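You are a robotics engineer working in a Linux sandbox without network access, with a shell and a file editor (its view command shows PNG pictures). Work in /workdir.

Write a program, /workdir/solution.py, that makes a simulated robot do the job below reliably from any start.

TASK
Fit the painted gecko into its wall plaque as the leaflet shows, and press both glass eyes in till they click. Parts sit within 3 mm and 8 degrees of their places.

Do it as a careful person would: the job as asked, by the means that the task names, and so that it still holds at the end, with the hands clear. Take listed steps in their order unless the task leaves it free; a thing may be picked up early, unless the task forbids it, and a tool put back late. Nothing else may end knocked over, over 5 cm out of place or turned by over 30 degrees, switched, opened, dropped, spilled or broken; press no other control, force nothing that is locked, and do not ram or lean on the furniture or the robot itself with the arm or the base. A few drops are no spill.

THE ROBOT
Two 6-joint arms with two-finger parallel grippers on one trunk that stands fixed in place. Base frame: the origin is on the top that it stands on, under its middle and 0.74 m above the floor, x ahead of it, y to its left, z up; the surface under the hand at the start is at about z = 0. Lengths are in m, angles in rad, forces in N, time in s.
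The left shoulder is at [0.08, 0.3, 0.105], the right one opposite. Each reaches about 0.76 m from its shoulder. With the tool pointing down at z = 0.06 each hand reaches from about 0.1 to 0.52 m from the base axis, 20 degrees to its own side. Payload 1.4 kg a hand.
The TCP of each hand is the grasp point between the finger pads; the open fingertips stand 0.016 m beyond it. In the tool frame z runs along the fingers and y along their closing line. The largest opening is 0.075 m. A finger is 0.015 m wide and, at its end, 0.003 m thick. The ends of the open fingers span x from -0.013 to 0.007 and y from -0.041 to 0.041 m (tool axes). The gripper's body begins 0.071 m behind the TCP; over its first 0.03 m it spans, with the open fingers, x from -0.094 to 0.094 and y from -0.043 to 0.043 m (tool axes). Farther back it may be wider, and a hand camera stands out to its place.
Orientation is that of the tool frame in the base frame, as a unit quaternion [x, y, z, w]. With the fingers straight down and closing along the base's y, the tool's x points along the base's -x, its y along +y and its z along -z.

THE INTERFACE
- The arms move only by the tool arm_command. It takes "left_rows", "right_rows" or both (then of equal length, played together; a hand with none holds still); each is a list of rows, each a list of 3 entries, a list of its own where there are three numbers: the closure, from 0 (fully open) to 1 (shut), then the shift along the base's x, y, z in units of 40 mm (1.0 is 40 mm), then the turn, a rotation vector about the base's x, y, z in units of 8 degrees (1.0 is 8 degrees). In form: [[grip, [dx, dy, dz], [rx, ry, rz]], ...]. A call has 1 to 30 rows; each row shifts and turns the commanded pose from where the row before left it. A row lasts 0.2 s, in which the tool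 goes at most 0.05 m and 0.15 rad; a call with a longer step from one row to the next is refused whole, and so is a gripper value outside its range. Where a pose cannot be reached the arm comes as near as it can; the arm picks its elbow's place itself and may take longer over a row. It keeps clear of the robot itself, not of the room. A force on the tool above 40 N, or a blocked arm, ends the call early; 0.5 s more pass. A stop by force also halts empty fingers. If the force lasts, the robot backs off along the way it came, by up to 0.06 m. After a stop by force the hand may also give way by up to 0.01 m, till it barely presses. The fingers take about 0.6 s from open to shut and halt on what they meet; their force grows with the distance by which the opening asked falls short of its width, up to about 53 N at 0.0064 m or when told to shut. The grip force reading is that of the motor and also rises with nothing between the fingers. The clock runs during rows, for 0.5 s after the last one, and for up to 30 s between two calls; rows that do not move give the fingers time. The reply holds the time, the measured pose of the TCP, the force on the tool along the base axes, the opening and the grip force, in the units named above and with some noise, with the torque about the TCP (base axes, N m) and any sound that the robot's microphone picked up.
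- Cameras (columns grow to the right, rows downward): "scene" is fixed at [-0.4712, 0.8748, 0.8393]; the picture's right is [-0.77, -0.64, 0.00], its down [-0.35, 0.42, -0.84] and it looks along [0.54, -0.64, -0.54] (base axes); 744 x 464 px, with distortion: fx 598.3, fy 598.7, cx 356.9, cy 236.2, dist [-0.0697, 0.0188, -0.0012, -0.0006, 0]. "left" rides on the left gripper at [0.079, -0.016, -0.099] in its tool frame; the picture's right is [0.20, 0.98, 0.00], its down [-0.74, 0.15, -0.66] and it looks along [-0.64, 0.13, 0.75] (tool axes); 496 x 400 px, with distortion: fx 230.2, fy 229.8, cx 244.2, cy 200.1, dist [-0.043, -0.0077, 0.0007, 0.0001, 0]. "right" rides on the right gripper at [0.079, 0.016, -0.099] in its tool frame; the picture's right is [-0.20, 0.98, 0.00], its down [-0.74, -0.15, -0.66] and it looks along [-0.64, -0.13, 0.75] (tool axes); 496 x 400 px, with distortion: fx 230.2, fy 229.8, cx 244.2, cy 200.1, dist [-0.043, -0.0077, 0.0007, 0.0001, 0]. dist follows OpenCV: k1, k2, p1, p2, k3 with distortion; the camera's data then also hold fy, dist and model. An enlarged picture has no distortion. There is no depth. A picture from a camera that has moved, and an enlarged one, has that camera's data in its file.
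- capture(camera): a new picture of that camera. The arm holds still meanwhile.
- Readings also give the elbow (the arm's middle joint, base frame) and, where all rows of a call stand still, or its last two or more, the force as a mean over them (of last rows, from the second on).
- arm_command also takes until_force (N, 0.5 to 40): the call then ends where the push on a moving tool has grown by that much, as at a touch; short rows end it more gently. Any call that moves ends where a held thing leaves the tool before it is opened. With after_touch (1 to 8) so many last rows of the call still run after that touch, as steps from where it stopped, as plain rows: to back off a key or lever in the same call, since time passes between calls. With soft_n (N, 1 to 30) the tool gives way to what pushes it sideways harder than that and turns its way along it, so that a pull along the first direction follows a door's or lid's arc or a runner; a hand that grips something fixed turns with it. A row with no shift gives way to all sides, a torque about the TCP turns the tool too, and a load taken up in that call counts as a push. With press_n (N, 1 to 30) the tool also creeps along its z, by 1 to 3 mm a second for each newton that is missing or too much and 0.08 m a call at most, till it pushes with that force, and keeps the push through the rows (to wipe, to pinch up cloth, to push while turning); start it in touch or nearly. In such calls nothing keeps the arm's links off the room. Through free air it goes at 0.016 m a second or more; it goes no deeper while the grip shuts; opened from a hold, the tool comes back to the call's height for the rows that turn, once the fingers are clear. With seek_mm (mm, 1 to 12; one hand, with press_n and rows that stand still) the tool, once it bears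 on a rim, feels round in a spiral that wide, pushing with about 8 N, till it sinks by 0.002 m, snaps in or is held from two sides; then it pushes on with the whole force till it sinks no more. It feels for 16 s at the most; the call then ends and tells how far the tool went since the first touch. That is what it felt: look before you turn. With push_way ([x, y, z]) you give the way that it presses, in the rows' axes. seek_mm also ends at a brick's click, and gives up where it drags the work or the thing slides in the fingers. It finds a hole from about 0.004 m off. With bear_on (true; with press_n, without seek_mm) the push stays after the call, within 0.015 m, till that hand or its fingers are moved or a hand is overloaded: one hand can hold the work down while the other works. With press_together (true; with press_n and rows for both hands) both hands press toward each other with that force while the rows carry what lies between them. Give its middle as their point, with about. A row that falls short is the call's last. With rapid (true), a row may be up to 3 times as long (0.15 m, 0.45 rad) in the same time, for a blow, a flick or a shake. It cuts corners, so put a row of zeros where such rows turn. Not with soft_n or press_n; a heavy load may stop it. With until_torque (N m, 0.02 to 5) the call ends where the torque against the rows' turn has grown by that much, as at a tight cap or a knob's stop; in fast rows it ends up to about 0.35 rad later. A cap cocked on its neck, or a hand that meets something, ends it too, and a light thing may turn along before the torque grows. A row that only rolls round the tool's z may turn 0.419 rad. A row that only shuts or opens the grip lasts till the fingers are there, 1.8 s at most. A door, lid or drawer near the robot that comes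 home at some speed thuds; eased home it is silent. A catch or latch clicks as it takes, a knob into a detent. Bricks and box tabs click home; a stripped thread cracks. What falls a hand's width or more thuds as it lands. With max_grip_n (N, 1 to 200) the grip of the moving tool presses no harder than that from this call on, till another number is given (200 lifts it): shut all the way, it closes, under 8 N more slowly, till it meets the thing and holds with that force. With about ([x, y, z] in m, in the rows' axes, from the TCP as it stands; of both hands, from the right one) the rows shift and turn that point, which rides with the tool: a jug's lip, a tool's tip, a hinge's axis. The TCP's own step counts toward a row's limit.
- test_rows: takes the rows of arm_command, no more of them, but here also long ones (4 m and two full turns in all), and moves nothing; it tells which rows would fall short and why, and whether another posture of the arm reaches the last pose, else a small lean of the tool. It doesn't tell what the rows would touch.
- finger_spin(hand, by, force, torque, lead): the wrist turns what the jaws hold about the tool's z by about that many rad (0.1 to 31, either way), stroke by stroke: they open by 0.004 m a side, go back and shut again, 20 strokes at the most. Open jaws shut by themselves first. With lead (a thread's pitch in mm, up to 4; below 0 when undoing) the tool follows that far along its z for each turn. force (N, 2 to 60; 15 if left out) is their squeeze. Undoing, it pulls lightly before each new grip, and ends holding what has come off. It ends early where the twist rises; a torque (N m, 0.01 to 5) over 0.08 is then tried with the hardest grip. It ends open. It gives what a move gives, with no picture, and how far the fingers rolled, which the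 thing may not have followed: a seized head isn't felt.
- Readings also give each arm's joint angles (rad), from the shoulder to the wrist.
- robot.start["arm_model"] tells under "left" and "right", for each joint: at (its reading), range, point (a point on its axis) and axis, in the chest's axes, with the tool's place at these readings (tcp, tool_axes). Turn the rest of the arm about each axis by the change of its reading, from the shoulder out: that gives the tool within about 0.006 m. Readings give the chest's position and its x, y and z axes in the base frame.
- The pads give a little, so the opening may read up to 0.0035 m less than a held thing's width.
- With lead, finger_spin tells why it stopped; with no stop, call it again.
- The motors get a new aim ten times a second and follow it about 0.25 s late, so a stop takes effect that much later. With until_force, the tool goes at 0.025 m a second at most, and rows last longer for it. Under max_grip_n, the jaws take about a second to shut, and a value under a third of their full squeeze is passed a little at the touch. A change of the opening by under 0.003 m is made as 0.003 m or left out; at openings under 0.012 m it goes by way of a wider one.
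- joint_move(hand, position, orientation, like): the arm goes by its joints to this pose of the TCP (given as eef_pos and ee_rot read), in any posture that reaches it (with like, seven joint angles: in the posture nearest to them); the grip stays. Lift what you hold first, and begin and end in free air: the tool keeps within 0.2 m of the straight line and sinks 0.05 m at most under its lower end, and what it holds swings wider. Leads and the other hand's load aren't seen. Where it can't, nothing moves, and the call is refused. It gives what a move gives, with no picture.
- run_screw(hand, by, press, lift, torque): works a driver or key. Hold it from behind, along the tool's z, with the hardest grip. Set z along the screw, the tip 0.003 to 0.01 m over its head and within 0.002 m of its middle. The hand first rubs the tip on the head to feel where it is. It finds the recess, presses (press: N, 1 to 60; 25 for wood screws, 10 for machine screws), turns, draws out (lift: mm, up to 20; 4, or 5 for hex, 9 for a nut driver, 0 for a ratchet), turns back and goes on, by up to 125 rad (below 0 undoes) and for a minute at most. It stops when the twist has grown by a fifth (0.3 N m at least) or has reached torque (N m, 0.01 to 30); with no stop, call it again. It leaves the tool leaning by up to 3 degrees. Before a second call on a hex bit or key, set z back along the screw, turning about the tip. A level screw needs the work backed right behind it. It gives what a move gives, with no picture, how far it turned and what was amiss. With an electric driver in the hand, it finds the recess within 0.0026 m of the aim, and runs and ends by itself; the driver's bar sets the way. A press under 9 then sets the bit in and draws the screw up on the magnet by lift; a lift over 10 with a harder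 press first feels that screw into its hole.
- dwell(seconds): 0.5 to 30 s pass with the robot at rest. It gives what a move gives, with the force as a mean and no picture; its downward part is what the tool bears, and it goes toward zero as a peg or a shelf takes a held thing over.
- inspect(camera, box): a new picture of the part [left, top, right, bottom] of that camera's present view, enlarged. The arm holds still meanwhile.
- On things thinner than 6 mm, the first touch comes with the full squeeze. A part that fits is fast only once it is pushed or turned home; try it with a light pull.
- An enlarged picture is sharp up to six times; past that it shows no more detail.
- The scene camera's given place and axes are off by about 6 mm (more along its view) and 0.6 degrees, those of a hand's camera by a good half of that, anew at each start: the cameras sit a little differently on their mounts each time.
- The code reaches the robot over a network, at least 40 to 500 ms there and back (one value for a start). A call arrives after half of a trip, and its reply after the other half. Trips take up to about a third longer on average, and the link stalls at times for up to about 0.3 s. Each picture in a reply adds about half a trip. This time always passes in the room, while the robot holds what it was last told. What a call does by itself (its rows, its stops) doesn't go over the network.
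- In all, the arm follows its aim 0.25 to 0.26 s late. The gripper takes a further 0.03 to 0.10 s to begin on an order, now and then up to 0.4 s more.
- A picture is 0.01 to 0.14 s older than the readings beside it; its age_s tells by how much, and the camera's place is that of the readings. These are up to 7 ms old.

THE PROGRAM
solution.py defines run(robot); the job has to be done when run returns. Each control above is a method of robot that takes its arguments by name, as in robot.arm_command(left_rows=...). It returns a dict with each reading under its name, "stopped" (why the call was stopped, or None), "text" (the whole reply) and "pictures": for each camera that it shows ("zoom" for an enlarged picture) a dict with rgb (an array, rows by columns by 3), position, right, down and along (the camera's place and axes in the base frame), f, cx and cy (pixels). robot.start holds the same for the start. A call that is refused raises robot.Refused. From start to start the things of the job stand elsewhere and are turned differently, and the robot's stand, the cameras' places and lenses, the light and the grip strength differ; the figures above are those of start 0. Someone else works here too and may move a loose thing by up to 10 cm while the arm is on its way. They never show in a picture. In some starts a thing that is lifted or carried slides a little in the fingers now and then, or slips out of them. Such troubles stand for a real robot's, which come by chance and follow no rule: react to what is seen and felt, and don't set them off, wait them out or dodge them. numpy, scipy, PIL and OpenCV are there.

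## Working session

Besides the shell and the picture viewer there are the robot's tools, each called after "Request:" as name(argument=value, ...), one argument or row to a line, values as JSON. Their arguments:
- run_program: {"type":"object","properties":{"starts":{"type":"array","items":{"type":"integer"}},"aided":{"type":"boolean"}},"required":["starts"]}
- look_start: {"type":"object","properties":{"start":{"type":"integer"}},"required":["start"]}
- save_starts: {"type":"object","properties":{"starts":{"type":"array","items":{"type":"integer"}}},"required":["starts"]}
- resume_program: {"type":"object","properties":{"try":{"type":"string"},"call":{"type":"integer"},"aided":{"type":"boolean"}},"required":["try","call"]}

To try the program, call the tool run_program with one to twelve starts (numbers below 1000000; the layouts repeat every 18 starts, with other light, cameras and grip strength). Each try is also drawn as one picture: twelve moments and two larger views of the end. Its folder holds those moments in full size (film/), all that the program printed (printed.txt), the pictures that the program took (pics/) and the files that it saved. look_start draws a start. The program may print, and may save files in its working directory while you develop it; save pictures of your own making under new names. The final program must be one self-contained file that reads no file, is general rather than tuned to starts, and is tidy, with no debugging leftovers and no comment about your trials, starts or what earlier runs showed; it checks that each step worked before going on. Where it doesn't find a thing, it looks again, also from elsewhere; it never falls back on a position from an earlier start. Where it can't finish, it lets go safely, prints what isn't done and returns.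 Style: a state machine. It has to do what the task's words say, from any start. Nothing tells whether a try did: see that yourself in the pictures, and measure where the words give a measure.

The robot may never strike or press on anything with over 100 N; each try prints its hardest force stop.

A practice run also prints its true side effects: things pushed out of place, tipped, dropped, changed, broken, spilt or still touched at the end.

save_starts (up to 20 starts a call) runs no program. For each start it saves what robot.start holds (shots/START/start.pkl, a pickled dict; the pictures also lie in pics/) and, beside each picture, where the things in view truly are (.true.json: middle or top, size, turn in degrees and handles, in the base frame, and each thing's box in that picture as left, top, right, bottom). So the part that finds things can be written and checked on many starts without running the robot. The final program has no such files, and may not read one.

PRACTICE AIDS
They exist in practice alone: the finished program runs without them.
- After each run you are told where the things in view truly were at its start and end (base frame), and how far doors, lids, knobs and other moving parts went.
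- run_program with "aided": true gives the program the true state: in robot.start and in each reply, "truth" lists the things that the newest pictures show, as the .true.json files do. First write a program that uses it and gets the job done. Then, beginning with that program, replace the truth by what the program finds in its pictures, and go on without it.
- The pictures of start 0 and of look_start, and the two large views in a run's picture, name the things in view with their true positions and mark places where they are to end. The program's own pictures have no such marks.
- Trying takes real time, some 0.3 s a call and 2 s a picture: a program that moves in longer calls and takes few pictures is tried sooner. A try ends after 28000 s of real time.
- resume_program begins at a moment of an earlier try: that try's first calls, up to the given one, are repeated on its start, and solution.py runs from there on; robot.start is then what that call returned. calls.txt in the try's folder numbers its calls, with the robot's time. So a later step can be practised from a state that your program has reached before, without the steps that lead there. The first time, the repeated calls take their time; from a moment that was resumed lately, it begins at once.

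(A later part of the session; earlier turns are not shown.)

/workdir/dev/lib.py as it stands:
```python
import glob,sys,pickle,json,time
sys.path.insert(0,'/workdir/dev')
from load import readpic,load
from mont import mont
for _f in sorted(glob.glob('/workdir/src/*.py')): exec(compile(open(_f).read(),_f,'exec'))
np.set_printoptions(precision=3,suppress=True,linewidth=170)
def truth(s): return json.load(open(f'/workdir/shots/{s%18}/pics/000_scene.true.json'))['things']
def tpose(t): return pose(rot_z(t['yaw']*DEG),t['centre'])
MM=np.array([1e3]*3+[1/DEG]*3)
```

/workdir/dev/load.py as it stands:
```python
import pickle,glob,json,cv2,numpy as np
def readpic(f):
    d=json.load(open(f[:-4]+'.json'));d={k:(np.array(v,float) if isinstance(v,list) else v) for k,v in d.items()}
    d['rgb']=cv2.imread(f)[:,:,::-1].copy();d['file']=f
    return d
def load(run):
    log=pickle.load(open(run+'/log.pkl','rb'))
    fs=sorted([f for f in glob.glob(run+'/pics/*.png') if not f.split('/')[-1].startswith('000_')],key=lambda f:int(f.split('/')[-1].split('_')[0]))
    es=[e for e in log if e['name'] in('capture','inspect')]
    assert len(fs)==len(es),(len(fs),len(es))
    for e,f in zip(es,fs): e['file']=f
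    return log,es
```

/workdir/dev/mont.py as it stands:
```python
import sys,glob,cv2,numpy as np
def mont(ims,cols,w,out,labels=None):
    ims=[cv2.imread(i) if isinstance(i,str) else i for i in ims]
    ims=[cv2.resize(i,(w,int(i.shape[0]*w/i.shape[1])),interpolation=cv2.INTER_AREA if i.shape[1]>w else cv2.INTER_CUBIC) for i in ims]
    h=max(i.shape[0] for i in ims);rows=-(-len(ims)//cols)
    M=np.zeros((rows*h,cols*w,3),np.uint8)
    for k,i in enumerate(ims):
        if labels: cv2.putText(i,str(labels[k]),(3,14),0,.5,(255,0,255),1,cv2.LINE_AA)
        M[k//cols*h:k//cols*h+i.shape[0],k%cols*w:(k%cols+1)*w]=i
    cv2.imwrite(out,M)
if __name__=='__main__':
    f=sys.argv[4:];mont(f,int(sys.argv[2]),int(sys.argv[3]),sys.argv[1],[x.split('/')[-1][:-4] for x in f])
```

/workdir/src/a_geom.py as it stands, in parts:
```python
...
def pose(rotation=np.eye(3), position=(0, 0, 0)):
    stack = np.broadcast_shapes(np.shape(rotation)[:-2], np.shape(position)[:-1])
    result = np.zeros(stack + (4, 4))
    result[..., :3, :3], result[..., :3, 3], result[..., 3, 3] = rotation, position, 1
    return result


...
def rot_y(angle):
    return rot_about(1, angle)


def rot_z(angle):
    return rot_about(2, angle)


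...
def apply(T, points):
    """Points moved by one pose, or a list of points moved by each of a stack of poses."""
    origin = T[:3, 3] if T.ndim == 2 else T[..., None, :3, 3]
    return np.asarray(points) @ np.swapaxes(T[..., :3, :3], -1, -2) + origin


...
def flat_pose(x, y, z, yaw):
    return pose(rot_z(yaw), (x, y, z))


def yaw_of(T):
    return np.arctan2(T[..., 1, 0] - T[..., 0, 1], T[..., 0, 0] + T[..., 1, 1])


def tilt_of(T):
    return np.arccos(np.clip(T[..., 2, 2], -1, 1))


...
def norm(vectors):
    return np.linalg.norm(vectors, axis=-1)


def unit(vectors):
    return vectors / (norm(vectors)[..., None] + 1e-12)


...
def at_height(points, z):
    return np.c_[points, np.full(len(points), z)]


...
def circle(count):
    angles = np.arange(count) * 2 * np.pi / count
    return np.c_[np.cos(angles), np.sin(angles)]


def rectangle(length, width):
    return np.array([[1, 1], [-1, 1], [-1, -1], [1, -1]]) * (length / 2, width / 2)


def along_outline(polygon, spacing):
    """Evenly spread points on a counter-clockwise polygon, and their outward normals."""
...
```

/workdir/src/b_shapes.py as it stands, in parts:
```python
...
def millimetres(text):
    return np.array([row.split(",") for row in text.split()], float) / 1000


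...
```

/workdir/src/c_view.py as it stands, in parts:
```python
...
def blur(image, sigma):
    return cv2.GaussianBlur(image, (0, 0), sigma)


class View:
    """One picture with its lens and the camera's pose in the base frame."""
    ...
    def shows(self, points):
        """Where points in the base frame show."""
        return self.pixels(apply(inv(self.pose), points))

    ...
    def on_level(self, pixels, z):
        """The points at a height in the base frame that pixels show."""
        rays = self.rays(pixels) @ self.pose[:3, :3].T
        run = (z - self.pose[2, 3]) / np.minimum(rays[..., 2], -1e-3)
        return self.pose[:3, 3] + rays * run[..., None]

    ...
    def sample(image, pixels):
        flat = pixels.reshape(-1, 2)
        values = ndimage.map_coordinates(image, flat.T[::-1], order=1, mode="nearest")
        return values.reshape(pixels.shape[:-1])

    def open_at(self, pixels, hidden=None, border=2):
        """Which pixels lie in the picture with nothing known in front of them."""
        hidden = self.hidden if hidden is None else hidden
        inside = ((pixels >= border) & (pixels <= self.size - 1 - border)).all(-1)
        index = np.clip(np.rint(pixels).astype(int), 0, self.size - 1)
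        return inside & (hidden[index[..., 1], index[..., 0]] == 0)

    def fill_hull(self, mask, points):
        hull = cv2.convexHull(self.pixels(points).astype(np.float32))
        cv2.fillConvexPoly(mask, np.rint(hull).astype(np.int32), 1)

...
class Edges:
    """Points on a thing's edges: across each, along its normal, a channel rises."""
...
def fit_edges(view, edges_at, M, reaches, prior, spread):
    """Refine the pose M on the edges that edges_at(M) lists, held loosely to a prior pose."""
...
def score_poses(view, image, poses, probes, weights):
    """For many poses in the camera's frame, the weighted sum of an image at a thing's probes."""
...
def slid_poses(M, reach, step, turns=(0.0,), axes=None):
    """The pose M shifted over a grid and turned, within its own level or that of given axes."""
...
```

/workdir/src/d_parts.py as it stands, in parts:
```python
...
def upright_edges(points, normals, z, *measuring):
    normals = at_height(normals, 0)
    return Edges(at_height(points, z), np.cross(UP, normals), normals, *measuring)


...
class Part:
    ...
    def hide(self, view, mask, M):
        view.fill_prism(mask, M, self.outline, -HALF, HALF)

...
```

View /workdir/v/f.png

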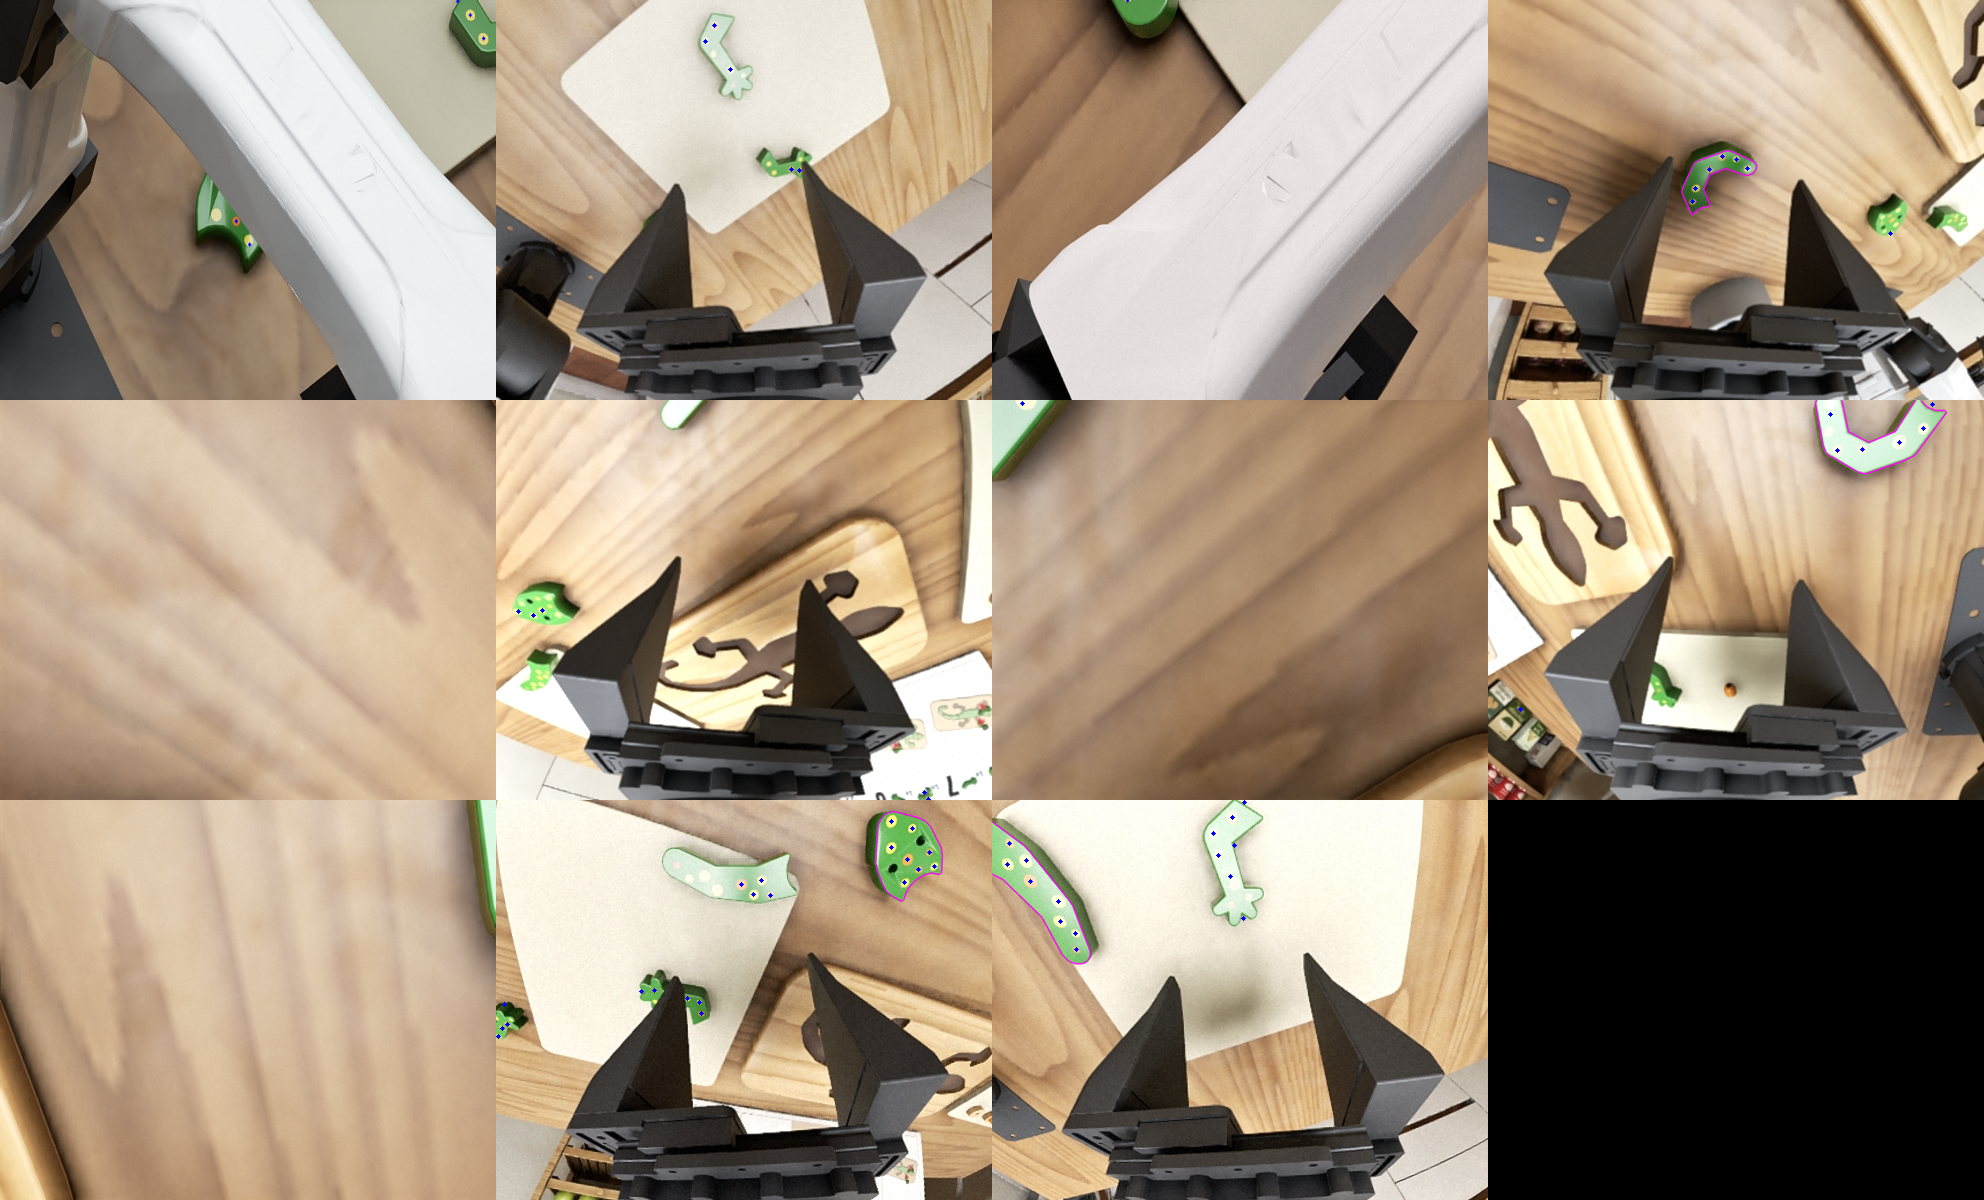

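```bash
cd /workdir; cat > src/e_table.py <<'E'


# --------------------------------------------------------------------------------------
# The flat things: plaque, boards and leaflet, found by their patterns as seen from above
# --------------------------------------------------------------------------------------

CORNER = np.array([0.0, -0.8])  # of the stretch of table that is searched and mapped
EXTENT = np.array([0.8, 1.6])
CELL = 0.003
PLAQUE_OUTLINE = rectangle(0.31, 0.188)
BOARD_OUTLINE = rectangle(0.21, 0.26)
LEAFLET_WIDTH, LEAFLET_DEPTH, LEAFLET_HEIGHT, LEAFLET_LEAN = 0.42, 0.2, 0.27, 0.5


def from_above(view, image, z):
    """An image laid onto a level of the table, rows along y, and where the view reaches."""
    x, y = np.meshgrid(*(CORNER[k] + np.arange(0, EXTENT[k], CELL) for k in (0, 1)))
    seen = apply(inv(view.pose), np.stack([x, y, np.full_like(x, z)], -1))
    pixels = view.pixels(seen)
    reached = view.open_at(pixels) & (seen[..., 2] > 0.4 * norm(seen))
    return view.sample(image, pixels).astype(np.float32), reached


def find_pattern(image, layers, yaws, z):
    """The level pose at which polygons with given values match a map best, and the score."""
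    half = int(max(norm(polygon).max() for polygon, _ in layers) / CELL) + 1
    padded, best = np.pad(image.astype(np.float32), half), (-np.inf, None)
    for yaw in yaws:
        pattern = np.zeros((2 * half + 1,) * 2, np.float32)
        for polygon, value in layers:
            corners = polygon @ rot_z(yaw)[:2, :2].T / CELL + half
            cv2.fillPoly(pattern, [np.rint(corners * 8).astype(np.int32)], value, shift=3)
        _, score, _, cell = cv2.minMaxLoc(cv2.matchTemplate(padded, pattern, cv2.TM_CCORR))
        score /= abs(pattern).sum()
        if score > best[0]:
            best = score, flat_pose(*(CORNER + np.array(cell) * CELL), z, yaw)
    return best


def paleness(views, z):
    """A map that is 1 on paper and boards, -1 on wood and 0 where no view reaches."""
    total = weight = 0
    for view in views:
        red, blue = view.rgb[..., 0], view.rgb[..., 2]
        pale, reached = from_above(view, np.clip((blue / (red + 20) - 0.66) / 0.06, -1, 1), z)
        total, weight = total + pale * reached, weight + reached
    return total / np.maximum(weight, 1)


def find_leaflet(views):
    """The middle of the leaflet's front foot, with x pointing behind it, or None."""
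    layers = [(rectangle(0.04, LEAFLET_WIDTH + 0.06) + (0.002, 0), -1),
              (rectangle(0.022, LEAFLET_WIDTH) + (0.011, 0), 1.4)]
    pale = paleness(views, 0)
    pale[:, :int(0.3 / CELL)] = 0
    score, foot = find_pattern(pale, layers, np.arange(-30, 31) * DEG, 0)
    return foot if score > 0.3 else None


def leaflet_corners(foot):
    ridge = LEAFLET_HEIGHT * LEAFLET_LEAN
    profile = [(0, 0), (ridge, LEAFLET_HEIGHT), (LEAFLET_DEPTH, 0)]
    return apply(foot, [(x, side * LEAFLET_WIDTH / 2, z) for x, z in profile for side in (1, -1)])


def find_boards(views):
    pale, boards = paleness(views, BOARD), []
    layers = [(BOARD_OUTLINE * 1.12, -1), (BOARD_OUTLINE, 1), (BOARD_OUTLINE * 0.88, 0.15)]
    for _ in range(2):
        score, board = find_pattern(pale, layers, np.arange(-90, 90, 2) * DEG, 0)
        if score > 0.3:
            boards.append(board)
            corners = (apply(board, at_height(BOARD_OUTLINE, 0))[:, :2] - CORNER) / CELL
            cv2.fillPoly(pale, [corners.astype(np.int32)], -1)
    return boards


class Plaque:
    """Measured by the rim of its recess and by the dots of the parts that lie in it."""

    def __init__(self, parts):
        self.pose, self.parts = None, parts
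        self.rim, self.outward = along_outline(RECESS, 0.0015)

    def seated(self):
        return [part for part in self.parts if part.seat is not None]

    def darkness(self, view):
        return np.where(view.green > GREEN, 0.5, 1.0).astype(np.float32) * view.red

    def edges(self, view, M):
        hidden = view.hidden.copy()
        for part in self.seated():
            part.hide(view, hidden, M @ part.seat)
        near = ((inv(M)[:2, 3] - self.rim) * self.outward).sum(1) > 0
        groups = [upright_edges(self.rim[side], self.outward[side], HALF, view.red, 20, sigma, hidden)
                  for side, sigma in ((near, 0.3), (~near, 0.7))]
        for part in self.seated():
            points = apply(part.seat, at_height(part.rings, HALF))
            normals = at_height(part.inward, 0) @ part.seat[:3, :3].T
            groups.append(Edges(points, np.cross(UP, normals), normals, view.red, 14, 0.6))
        return groups

    def follow(self, view, M, reach=0.008, spread=(0.01,) * 3 + (0.02,) * 3):
        """The fit from a guess that may be off by as much as reach, or None."""
        dark = self.darkness(view)
        shown = view.pixels(apply(M, at_height(self.rim, HALF)))
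        shown = shown[view.open_at(shown)]
        if len(shown) < 30:
            return None
        image = np.clip((blur(dark, 1.5) - view.sample(blur(dark, 12), shown).mean()) / 40, -1, 1)
        band = 0.002 + reach / 12
        probes = np.r_[(self.rim + band * self.outward)[::3], (self.rim - band * self.outward)[::3]]
        weights = np.repeat([1.0, -1.0], len(probes) // 2)
        poses = slid_poses(M, reach, reach / 8, np.linspace(-4, 4, 7) * reach)
        start = poses[score_poses(view, image, poses, at_height(probes, HALF), weights).argmax()]
        reaches = np.geomspace(0.001 + reach / 4, 0.0008, 6)
        fit = fit_edges(view, lambda M: self.edges(view, M), start, reaches, M, spread)
        return fit if fit.count > 60 and fit.share > 0.6 else None

    def recognise(self, view):
        """Find the plaque anywhere in the picture."""
        dark, reached = from_above(view, self.darkness(view), 2 * HALF)
        around = blur(dark * reached, 10) / (blur(reached.astype(np.float32), 10) + 1e-6)
        image = np.clip((dark / (around + 1) - 1) / 0.2, -1, 1) * reached
        layers = [(PLAQUE_OUTLINE * 0.92, 0.3), (RECESS, -1)]
        _, guess = find_pattern(image, layers, np.arange(0, 360, 4) * DEG, HALF)
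        return self.follow(view, inv(view.pose) @ guess, 0.02, (0.03,) * 3 + (0.06,) * 3)
E
cat > dev/t_table.py <<'E'
from lib import *
pl=Plaque([]);ims=[]
for s in range(18):
    st=pickle.load(open(f'shots/{s}/start.pkl','rb'));v=View(st['pictures']['scene']);tr=truth(s);t0=time.time()
    f=pl.recognise(v);P=tpose(tr[0])
    if f:
        W=v.pose@f.M;c=v.on_level(v.shows(W[:3,3]),HALF);o='%.2f %s yaw %.1f'%(f.share,np.round((c-P[:3,3])*1e3)[:2],(yaw_of(inv(P)@W))/DEG)
    else:o='NO PLAQUE'
    L=find_leaflet([v]);t=[t for t in tr if 'leaf' in t['name']][0]
    o+=' | leaf '+('NONE' if L is None else '%s %.0f'%(np.round((apply(L,[.0965,0,0])-t['centre'])*1e3)[:2],yaw_of(L)/DEG-90-t['yaw']))
    if L is not None: v.fill_hull(v.hidden,apply(inv(v.pose),leaflet_corners(L)))
    B=find_boards([v]);tb=[t for t in tr if 'board' in t['name']]
    for b in B:
        t=min(tb,key=lambda t:norm(b[:3,3]-t['centre']));o+=' | %s %.0f'%(np.round((b[:3,3]-t['centre'])*1e3)[:2],yaw_of(b)/DEG-90-t['yaw'])
    print(s,o,'%.1fs'%(time.time()-t0),tb[0]['size'])
    ims.append(cv2.resize(((paleness([v],0)+1)*127).astype(np.uint8),None,fx=.75,fy=.75))
cv2.imwrite('v/f.png',np.vstack([np.hstack(ims[:9]),np.hstack(ims[9:])]))
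E
python3 dev/t_table.py
```

```text
0 0.94 [ 15. -13.] yaw 0.4 | leaf [ 23. -21.] 0 | [ 15. -16.] -90 | [14. -7.] -90 0.8s [0.21, 0.26, 0.018]
1 0.92 [-3.  8.] yaw 0.0 | leaf [ -2. -20.] 0 | [-4. 11.] -90 | [-4.  3.] -90 0.8s [0.21, 0.26, 0.018]
2 0.79 [11.  0.] yaw -0.5 | leaf [16. 12.] -1 | [12. -1.] -90 | [ 6. -5.] -90 0.8s [0.21, 0.26, 0.018]
3 NO PLAQUE | leaf [  9. -12.] 1 | [6. 4.] -90 | [0. 5.] -90 0.9s [0.21, 0.26, 0.018]
4 0.62 [-3.  5.] yaw -0.1 | leaf [-2. 21.] 0 | [-3.  3.] -90 | [-3.  5.] -90 0.8s [0.21, 0.26, 0.01]
5 0.96 [23.  2.] yaw -0.0 | leaf [30. 18.] 0 | [23.  3.] -90 | [20. -1.] -90 0.8s [0.21, 0.26, 0.018]
6 0.80 [-9. -7.] yaw -0.9 | leaf [ -6. -20.] 0 | [-12.  -6.] -90 | [-6. -8.] -90 0.8s [0.21, 0.26, 0.018]
7 0.96 [16. -5.] yaw 0.4 | leaf [19. 10.] 0 | [15. -8.] -90 | [15. -6.] -90 0.8s [0.21, 0.26, 0.018]
8 1.00 [-4. -6.] yaw -0.2 | leaf [-1.  7.] 0 | [-3. -8.] -90 | [-3. -6.] -90 0.8s [0.21, 0.26, 0.018]
9 NO PLAQUE | leaf [-6. 27.] 0 | [-7. 43.] -90 | [-10.  26.] -90 0.8s [0.21, 0.26, 0.018]
10 0.93 [-16. -13.] yaw 0.4 | leaf [-15.  -5.] 0 | [-15. -16.] -90 | [-18.  -8.] -90 0.8s [0.21, 0.26, 0.018]
11 0.95 [-17. -10.] yaw 0.1 | leaf [-15.  -9.] 0 | [-15. -11.] -90 | [-21.  -9.] -90 0.8s [0.21, 0.26, 0.018]
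12 0.61 [-13.  -3.] yaw -0.1 | leaf [-13. -10.] 1 | [-12.  -3.] -90 | [-14.  -2.] 91 0.8s [0.21, 0.26, 0.01]
13 1.00 [-10.   4.] yaw 0.3 | leaf [-9. -8.] 1 | [-9.  3.] -90 | [-11.  -0.] 88 0.8s [0.21, 0.26, 0.01]
14 NO PLAQUE | leaf [ 20. -23.] 1 | [13. -9.] -91 | [12.  1.] -90 0.8s [0.21, 0.26, 0.018]
15 NO PLAQUE | leaf [  6. -32.] 1 | [  0. -21.] 90 | [  0. -13.] -90 0.8s [0.21, 0.26, 0.018]
16 NO PLAQUE | leaf [ -2. -22.] -1 | [-7. -1.] -90 | [-4. -6.] -90 0.8s [0.21, 0.26, 0.018]
17 0.99 [19. -9.] yaw -0.2 | leaf [25. -5.] 0 | [ 20. -11.] -90 | [ 17. -12.] -90 0.8s [0.21, 0.26, 0.018]
```

View /workdir/v/f.png

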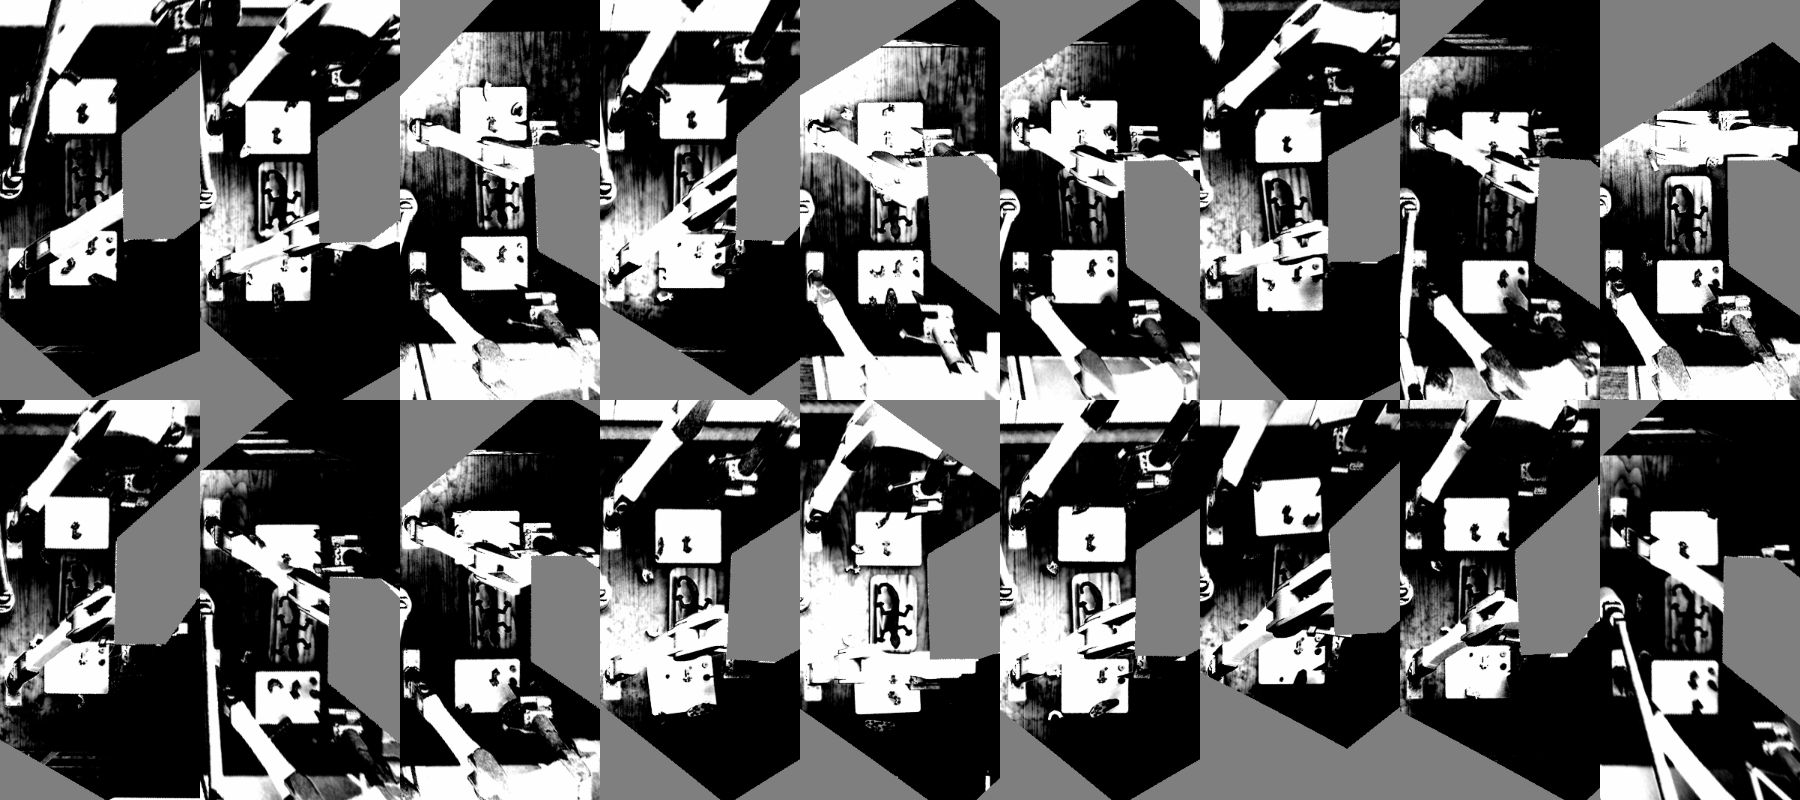

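```bash
cd /workdir; cat > src/f_eyes.py <<'E'


# --------------------------------------------------------------------------------------
# The glass eyes. An eye's frame has its origin under the glass and z towards the pupil.
# --------------------------------------------------------------------------------------

def turned(profile):
    """Points on the surface that a list of radii and heights in mm sweeps round z."""
    return np.vstack([at_height(radius * circle(20), z) for radius, z in millimetres(profile)])


GLASS = turned("6,0 5.8,6.5 4.7,9 2.9,10.5")
PEG = turned("2.3,0 2.3,-4.2 1.3,-6.2")
PUPIL = turned("2.5,10.8")
EYE_RADIUS, EYE_TOP, PEG_LENGTH = 0.006, 0.011, 0.0062
EYE_MIDDLE = np.array([0, 0, 0.005])
HOLDER_TOP = 0.018


def silhouette(view, M, points, *measuring):
    """The edges of a convex thing as the camera sees it, with normals pointing inward."""
    hull = points[cv2.convexHull(view.pixels(apply(M, points)).astype(np.float32), returnPoints=False)[:, 0]]
    sides = np.roll(hull, -1, 0) - hull
    rays = unit(hull - inv(M)[:3, 3])
    ends = np.cumsum(norm(np.cross(sides, rays)))
    stations = np.arange(0.0003, ends[-1], 0.0006)
    side = np.searchsorted(ends, stations)
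    spots = hull[side] + sides[side] * (1 - (ends[side] - stations) / np.diff(ends, prepend=0)[side])[:, None]
    normals = unit(np.cross(sides[side], rays[side]))
    normals *= np.sign(((points.mean(0) - spots) * normals).sum(1))[:, None]
    return Edges(spots, unit(sides[side]), normals, *measuring)


def amber_spots(view):
    """Where on the table something small and amber shows, the most striking first."""
    amber, reached = from_above(view, view.amber, 0.015)
    amber = np.where(reached, amber, np.median(amber[reached]) if reached.any() else 0)
    peaks = blur(amber, 1.0) - np.maximum(cv2.medianBlur(amber, 5) * 0 + blur(amber, 4), 0.25)
    found = np.argwhere((peaks == cv2.dilate(peaks, np.ones((7, 7), np.uint8))) & (peaks > 0.07))
    found = found[np.argsort(-peaks[tuple(found.T)])]
    return at_height(CORNER + found[:, ::-1] * CELL, 0.015), peaks[tuple(found.T)]


class Eye:
    """One glass eye; pose is where it was last seen, socket the hole that it is in."""

    name, radius = "eye", 0.011

    def __init__(self):
        self.pose, self.socket, self.home = None, None, False

    @staticmethod
    def hide(view, mask, M):
        view.fill_hull(mask, apply(M, np.r_[GLASS, PEG]))

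    @staticmethod
    def edges(view, M, peg):
        facing = unit(inv(M)[:3, 3])[2]
        stem, glass = view.hidden.copy(), view.hidden.copy()
        if peg:
            view.fill_hull(stem, apply(M, PEG))
        view.fill_hull(glass, apply(M, GLASS * 1.1 - (0, 0, 0.0005)))
        pupil = silhouette(view, M, PUPIL, -view.red, 30, 0.3, None if facing > 0.3 else glass)
        return [silhouette(view, M, GLASS, view.amber, 0.06, 0.6, stem), pupil,
                silhouette(view, M, PEG, view.amber, 0.04, 1.5, glass if peg else glass + 1)]

    def refine(self, view, M, spread, peg=True):
        """The fit from a close guess, or None unless the glass and the pupil agree."""
        reaches = (0.003, 0.002, 0.0015, 0.001, 0.0007, 0.0007)
        fit = fit_edges(view, lambda M: self.edges(view, M, peg), M, reaches, M, spread)
        inside = view.pixels(apply(fit.M, EYE_MIDDLE + at_height(0.004 * circle(12), 0)))
        amber = np.median(view.sample(view.amber, inside)) > 0.38
        pupil = fit.counts[1] < 8 or fit.shares[1] > 0.6
        return fit if amber and pupil and fit.counts[0] > 20 and fit.shares[0] > 0.7 else None

    def recognise(self, view, point):
        """Fit an eye, standing or lying any way round, to the amber nearest to a point."""
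        seen = apply(inv(view.pose), point)
        scale = view.focal[0] / seen[2]
        rows, columns = np.indices(view.amber.shape)
        distance = norm(np.dstack([columns, rows]) - view.pixels(seen)) / scale
        merit = blur(np.clip(view.amber - 0.3, 0, 0.25) * (view.hidden == 0), 0.003 * scale)
        row, column = np.unravel_index((merit * np.exp(-(distance / 0.04) ** 2)).argmax(), merit.shape)
        middle = view.on_level((column, row), point[2])
        starts = [(np.eye(3), (0.02, 0.02, 0.01, 0.03, 0.03, 0.03), False)]
        starts += [(rot_z(yaw) @ rot_y(-88 * DEG), (0.01, 0.02, 0.02, 0.4, 0.03, 0.03), True)
                   for yaw in np.arange(0, 360, 30) * DEG]
        fits = [self.refine(view, inv(view.pose) @ pose(axes, middle - axes @ EYE_MIDDLE), spread, peg)
                for axes, spread, peg in starts]
        return max(filter(None, fits), key=lambda fit: np.dot(fit.counts, 2 * np.array(fit.shares) - 1), default=None)
E
cat > dev/t_eye.py <<'E'
from lib import *
ims=[];eye=Eye()
def draweye(v,M,im,k=1,o=(0,0)):
    for P,col in((GLASS,(255,0,255)),(PEG,(255,128,0)),(PUPIL,(0,255,0))):
        H=cv2.convexHull(((v.pixels(apply(M,P))-o+.5)*k-.5).astype(np.float32));cv2.polylines(im,[np.rint(H*8).astype(np.int32)],True,col,1,cv2.LINE_AA,3)
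if __name__=='__main__':
  for r,s in(('005_start4',4),('005_start12',12),('004_start2',2),('004_start13',13)):
    log,es=load('runs/'+r);tr=[t for t in truth(s) if 'eye' in t['name']]
    for e in es:
        t=e['tag'];n=t if isinstance(t,str) else (t[1] if t else '')
        if 'eye' not in n: continue
        v=View(readpic(e['file']));t=min(tr,key=lambda t:norm(v.shows(np.array(t['centre']))-(v.size/2 if e['name']=='inspect' else [248,80])))
        t0=time.time();f=eye.recognise(v,np.array(t['centre']));dt=time.time()-t0
        P=v.pose@f.M if f else pose(position=t['centre']);c=v.shows(apply(P,EYE_MIDDLE*.6));rad=v.focal[0]*.013/apply(inv(v.pose),P[:3,3])[2];k=100/rad
        im=cv2.warpAffine(cv2.imread(e['file']),np.array([[k,0,-k*(c[0]-rad-.5)-.5],[0,k,-k*(c[1]-rad-.5)-.5]]),(200,200),flags=cv2.INTER_CUBIC)
        if f:
            draweye(v,f.M,im,k,c-rad);print(e['file'][5:],f.counts and np.array(f.counts),np.round(f.shares,2),np.round((apply(P,[0,0,.0025])-t['centre'])*1e3),'tilt %.0f/%d yaw %.0f/%d'%(tilt_of(P)/DEG,t['tilt'],np.arctan2(P[1,2],P[0,2])/DEG,t['yaw']),'%.2f'%dt)
        else: print(e['file'],'none')
        ims.append(im)
  while len(ims)%9: ims.append(ims[0]*0)
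  cv2.imwrite('v/f.png',np.vstack([np.hstack(ims[i:i+9]) for i in range(0,len(ims),9)]))
E
python3 dev/t_eye.py
```

```text
005_start4/pics/021_zoom.png [70 23  0] [1. 1. 0.] [-7. -5.  8.] tilt 3/0 yaw -136/-90 0.26
005_start4/pics/022_zoom.png [60  0 20] [0.98 0.   0.8 ] [-10.  -8.  15.] tilt 82/88 yaw 156/-31 0.23
005_start4/pics/176_left.png [67 25  0] [1. 1. 0.] [-6.  9. -4.] tilt 2/0 yaw 180/-90 0.21
005_start4/pics/177_zoom.png [67 25  0] [1. 1. 0.] [-7.  9.  1.] tilt 1/0 yaw -73/-90 0.22
005_start4/pics/183_left.png [66 26  0] [1. 1. 0.] [-1. -1. -8.] tilt 2/0 yaw -42/-90 0.21
005_start4/pics/184_zoom.png [66 26  0] [1. 1. 0.] [-2. -2. -2.] tilt 3/0 yaw -17/-90 0.21
005_start4/pics/189_left.png [61 19  9] [1. 1. 1.] [-3. 15. -4.] tilt 83/88 yaw 151/-31 0.23
005_start4/pics/190_zoom.png [48 19 13] [0.79 0.63 0.31] [-4. 16.  1.] tilt 79/88 yaw 151/-31 0.23
005_start4/pics/196_left.png [60  0 18] [0.97 0.   0.94] [-2.  3. -1.] tilt 86/88 yaw 150/-31 0.23
005_start4/pics/197_zoom.png [61  0 18] [0.92 0.   1.  ] [-2.  3. -5.] tilt 81/88 yaw 151/-31 0.22
005_start12/pics/020_zoom.png [68 25  0] [0.97 1.   0.  ] [-24.   2.  17.] tilt 3/0 yaw 152/-97 0.21
runs/005_start12/pics/021_zoom.png none
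005_start12/pics/173_left.png [67 25  0] [1. 1. 0.] [1. 1. 9.] tilt 6/0 yaw 164/-97 0.22
005_start12/pics/174_zoom.png [67 25  0] [0.97 1.   0.  ] [-1.  2. 15.] tilt 6/0 yaw 174/-97 0.23
005_start12/pics/180_left.png [65 26  0] [1. 1. 0.] [0. 6. 2.] tilt 4/0 yaw -140/-97 0.22
005_start12/pics/181_zoom.png [65 26  0] [0.97 1.   0.  ] [-2.  4. 12.] tilt 5/0 yaw -133/-97 0.23
005_start12/pics/186_left.png [60  0 19] [1. 0. 1.] [ 4. -2.  1.] tilt 89/88 yaw -91/86 0.23
005_start12/pics/187_zoom.png [60  0 24] [1. 0. 1.] [ 1. -1.  9.] tilt 83/88 yaw -95/86 0.22
005_start12/pics/192_left.png [59  0 18] [1.   0.   0.83] [ 0.  6. -5.] tilt 87/88 yaw -94/86 0.21
005_start12/pics/193_zoom.png [61  0 18] [0.93 0.   1.  ] [-1.  5.  2.] tilt 85/88 yaw -95/86 0.21
005_start12/pics/197_left.png [60  0 15] [1.   0.   0.73] [-2. 10. -2.] tilt 87/88 yaw -94/86 0.21
005_start12/pics/198_zoom.png [61 18 17] [0.9  1.   0.88] [-4.  9.  5.] tilt 92/88 yaw -93/86 0.22
004_start2/pics/127_zoom.png [70 23  0] [1. 1. 0.] [  1. -15.  20.] tilt 3/0 yaw -140/-90 0.21
004_start2/pics/128_zoom.png [60  0  6] [0.78 0.   1.  ] [14. -3.  2.] tilt 89/88 yaw 82/-99 0.21
004_start13/pics/127_zoom.png [67 25  0] [0.97 1.   0.  ] [-17.   4.  14.] tilt 2/0 yaw -173/-92 0.21
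004_start13/pics/128_zoom.png [62  0 13] [0.97 0.   0.69] [-29.   2.  32.] tilt 90/88 yaw -7/177 0.23
```

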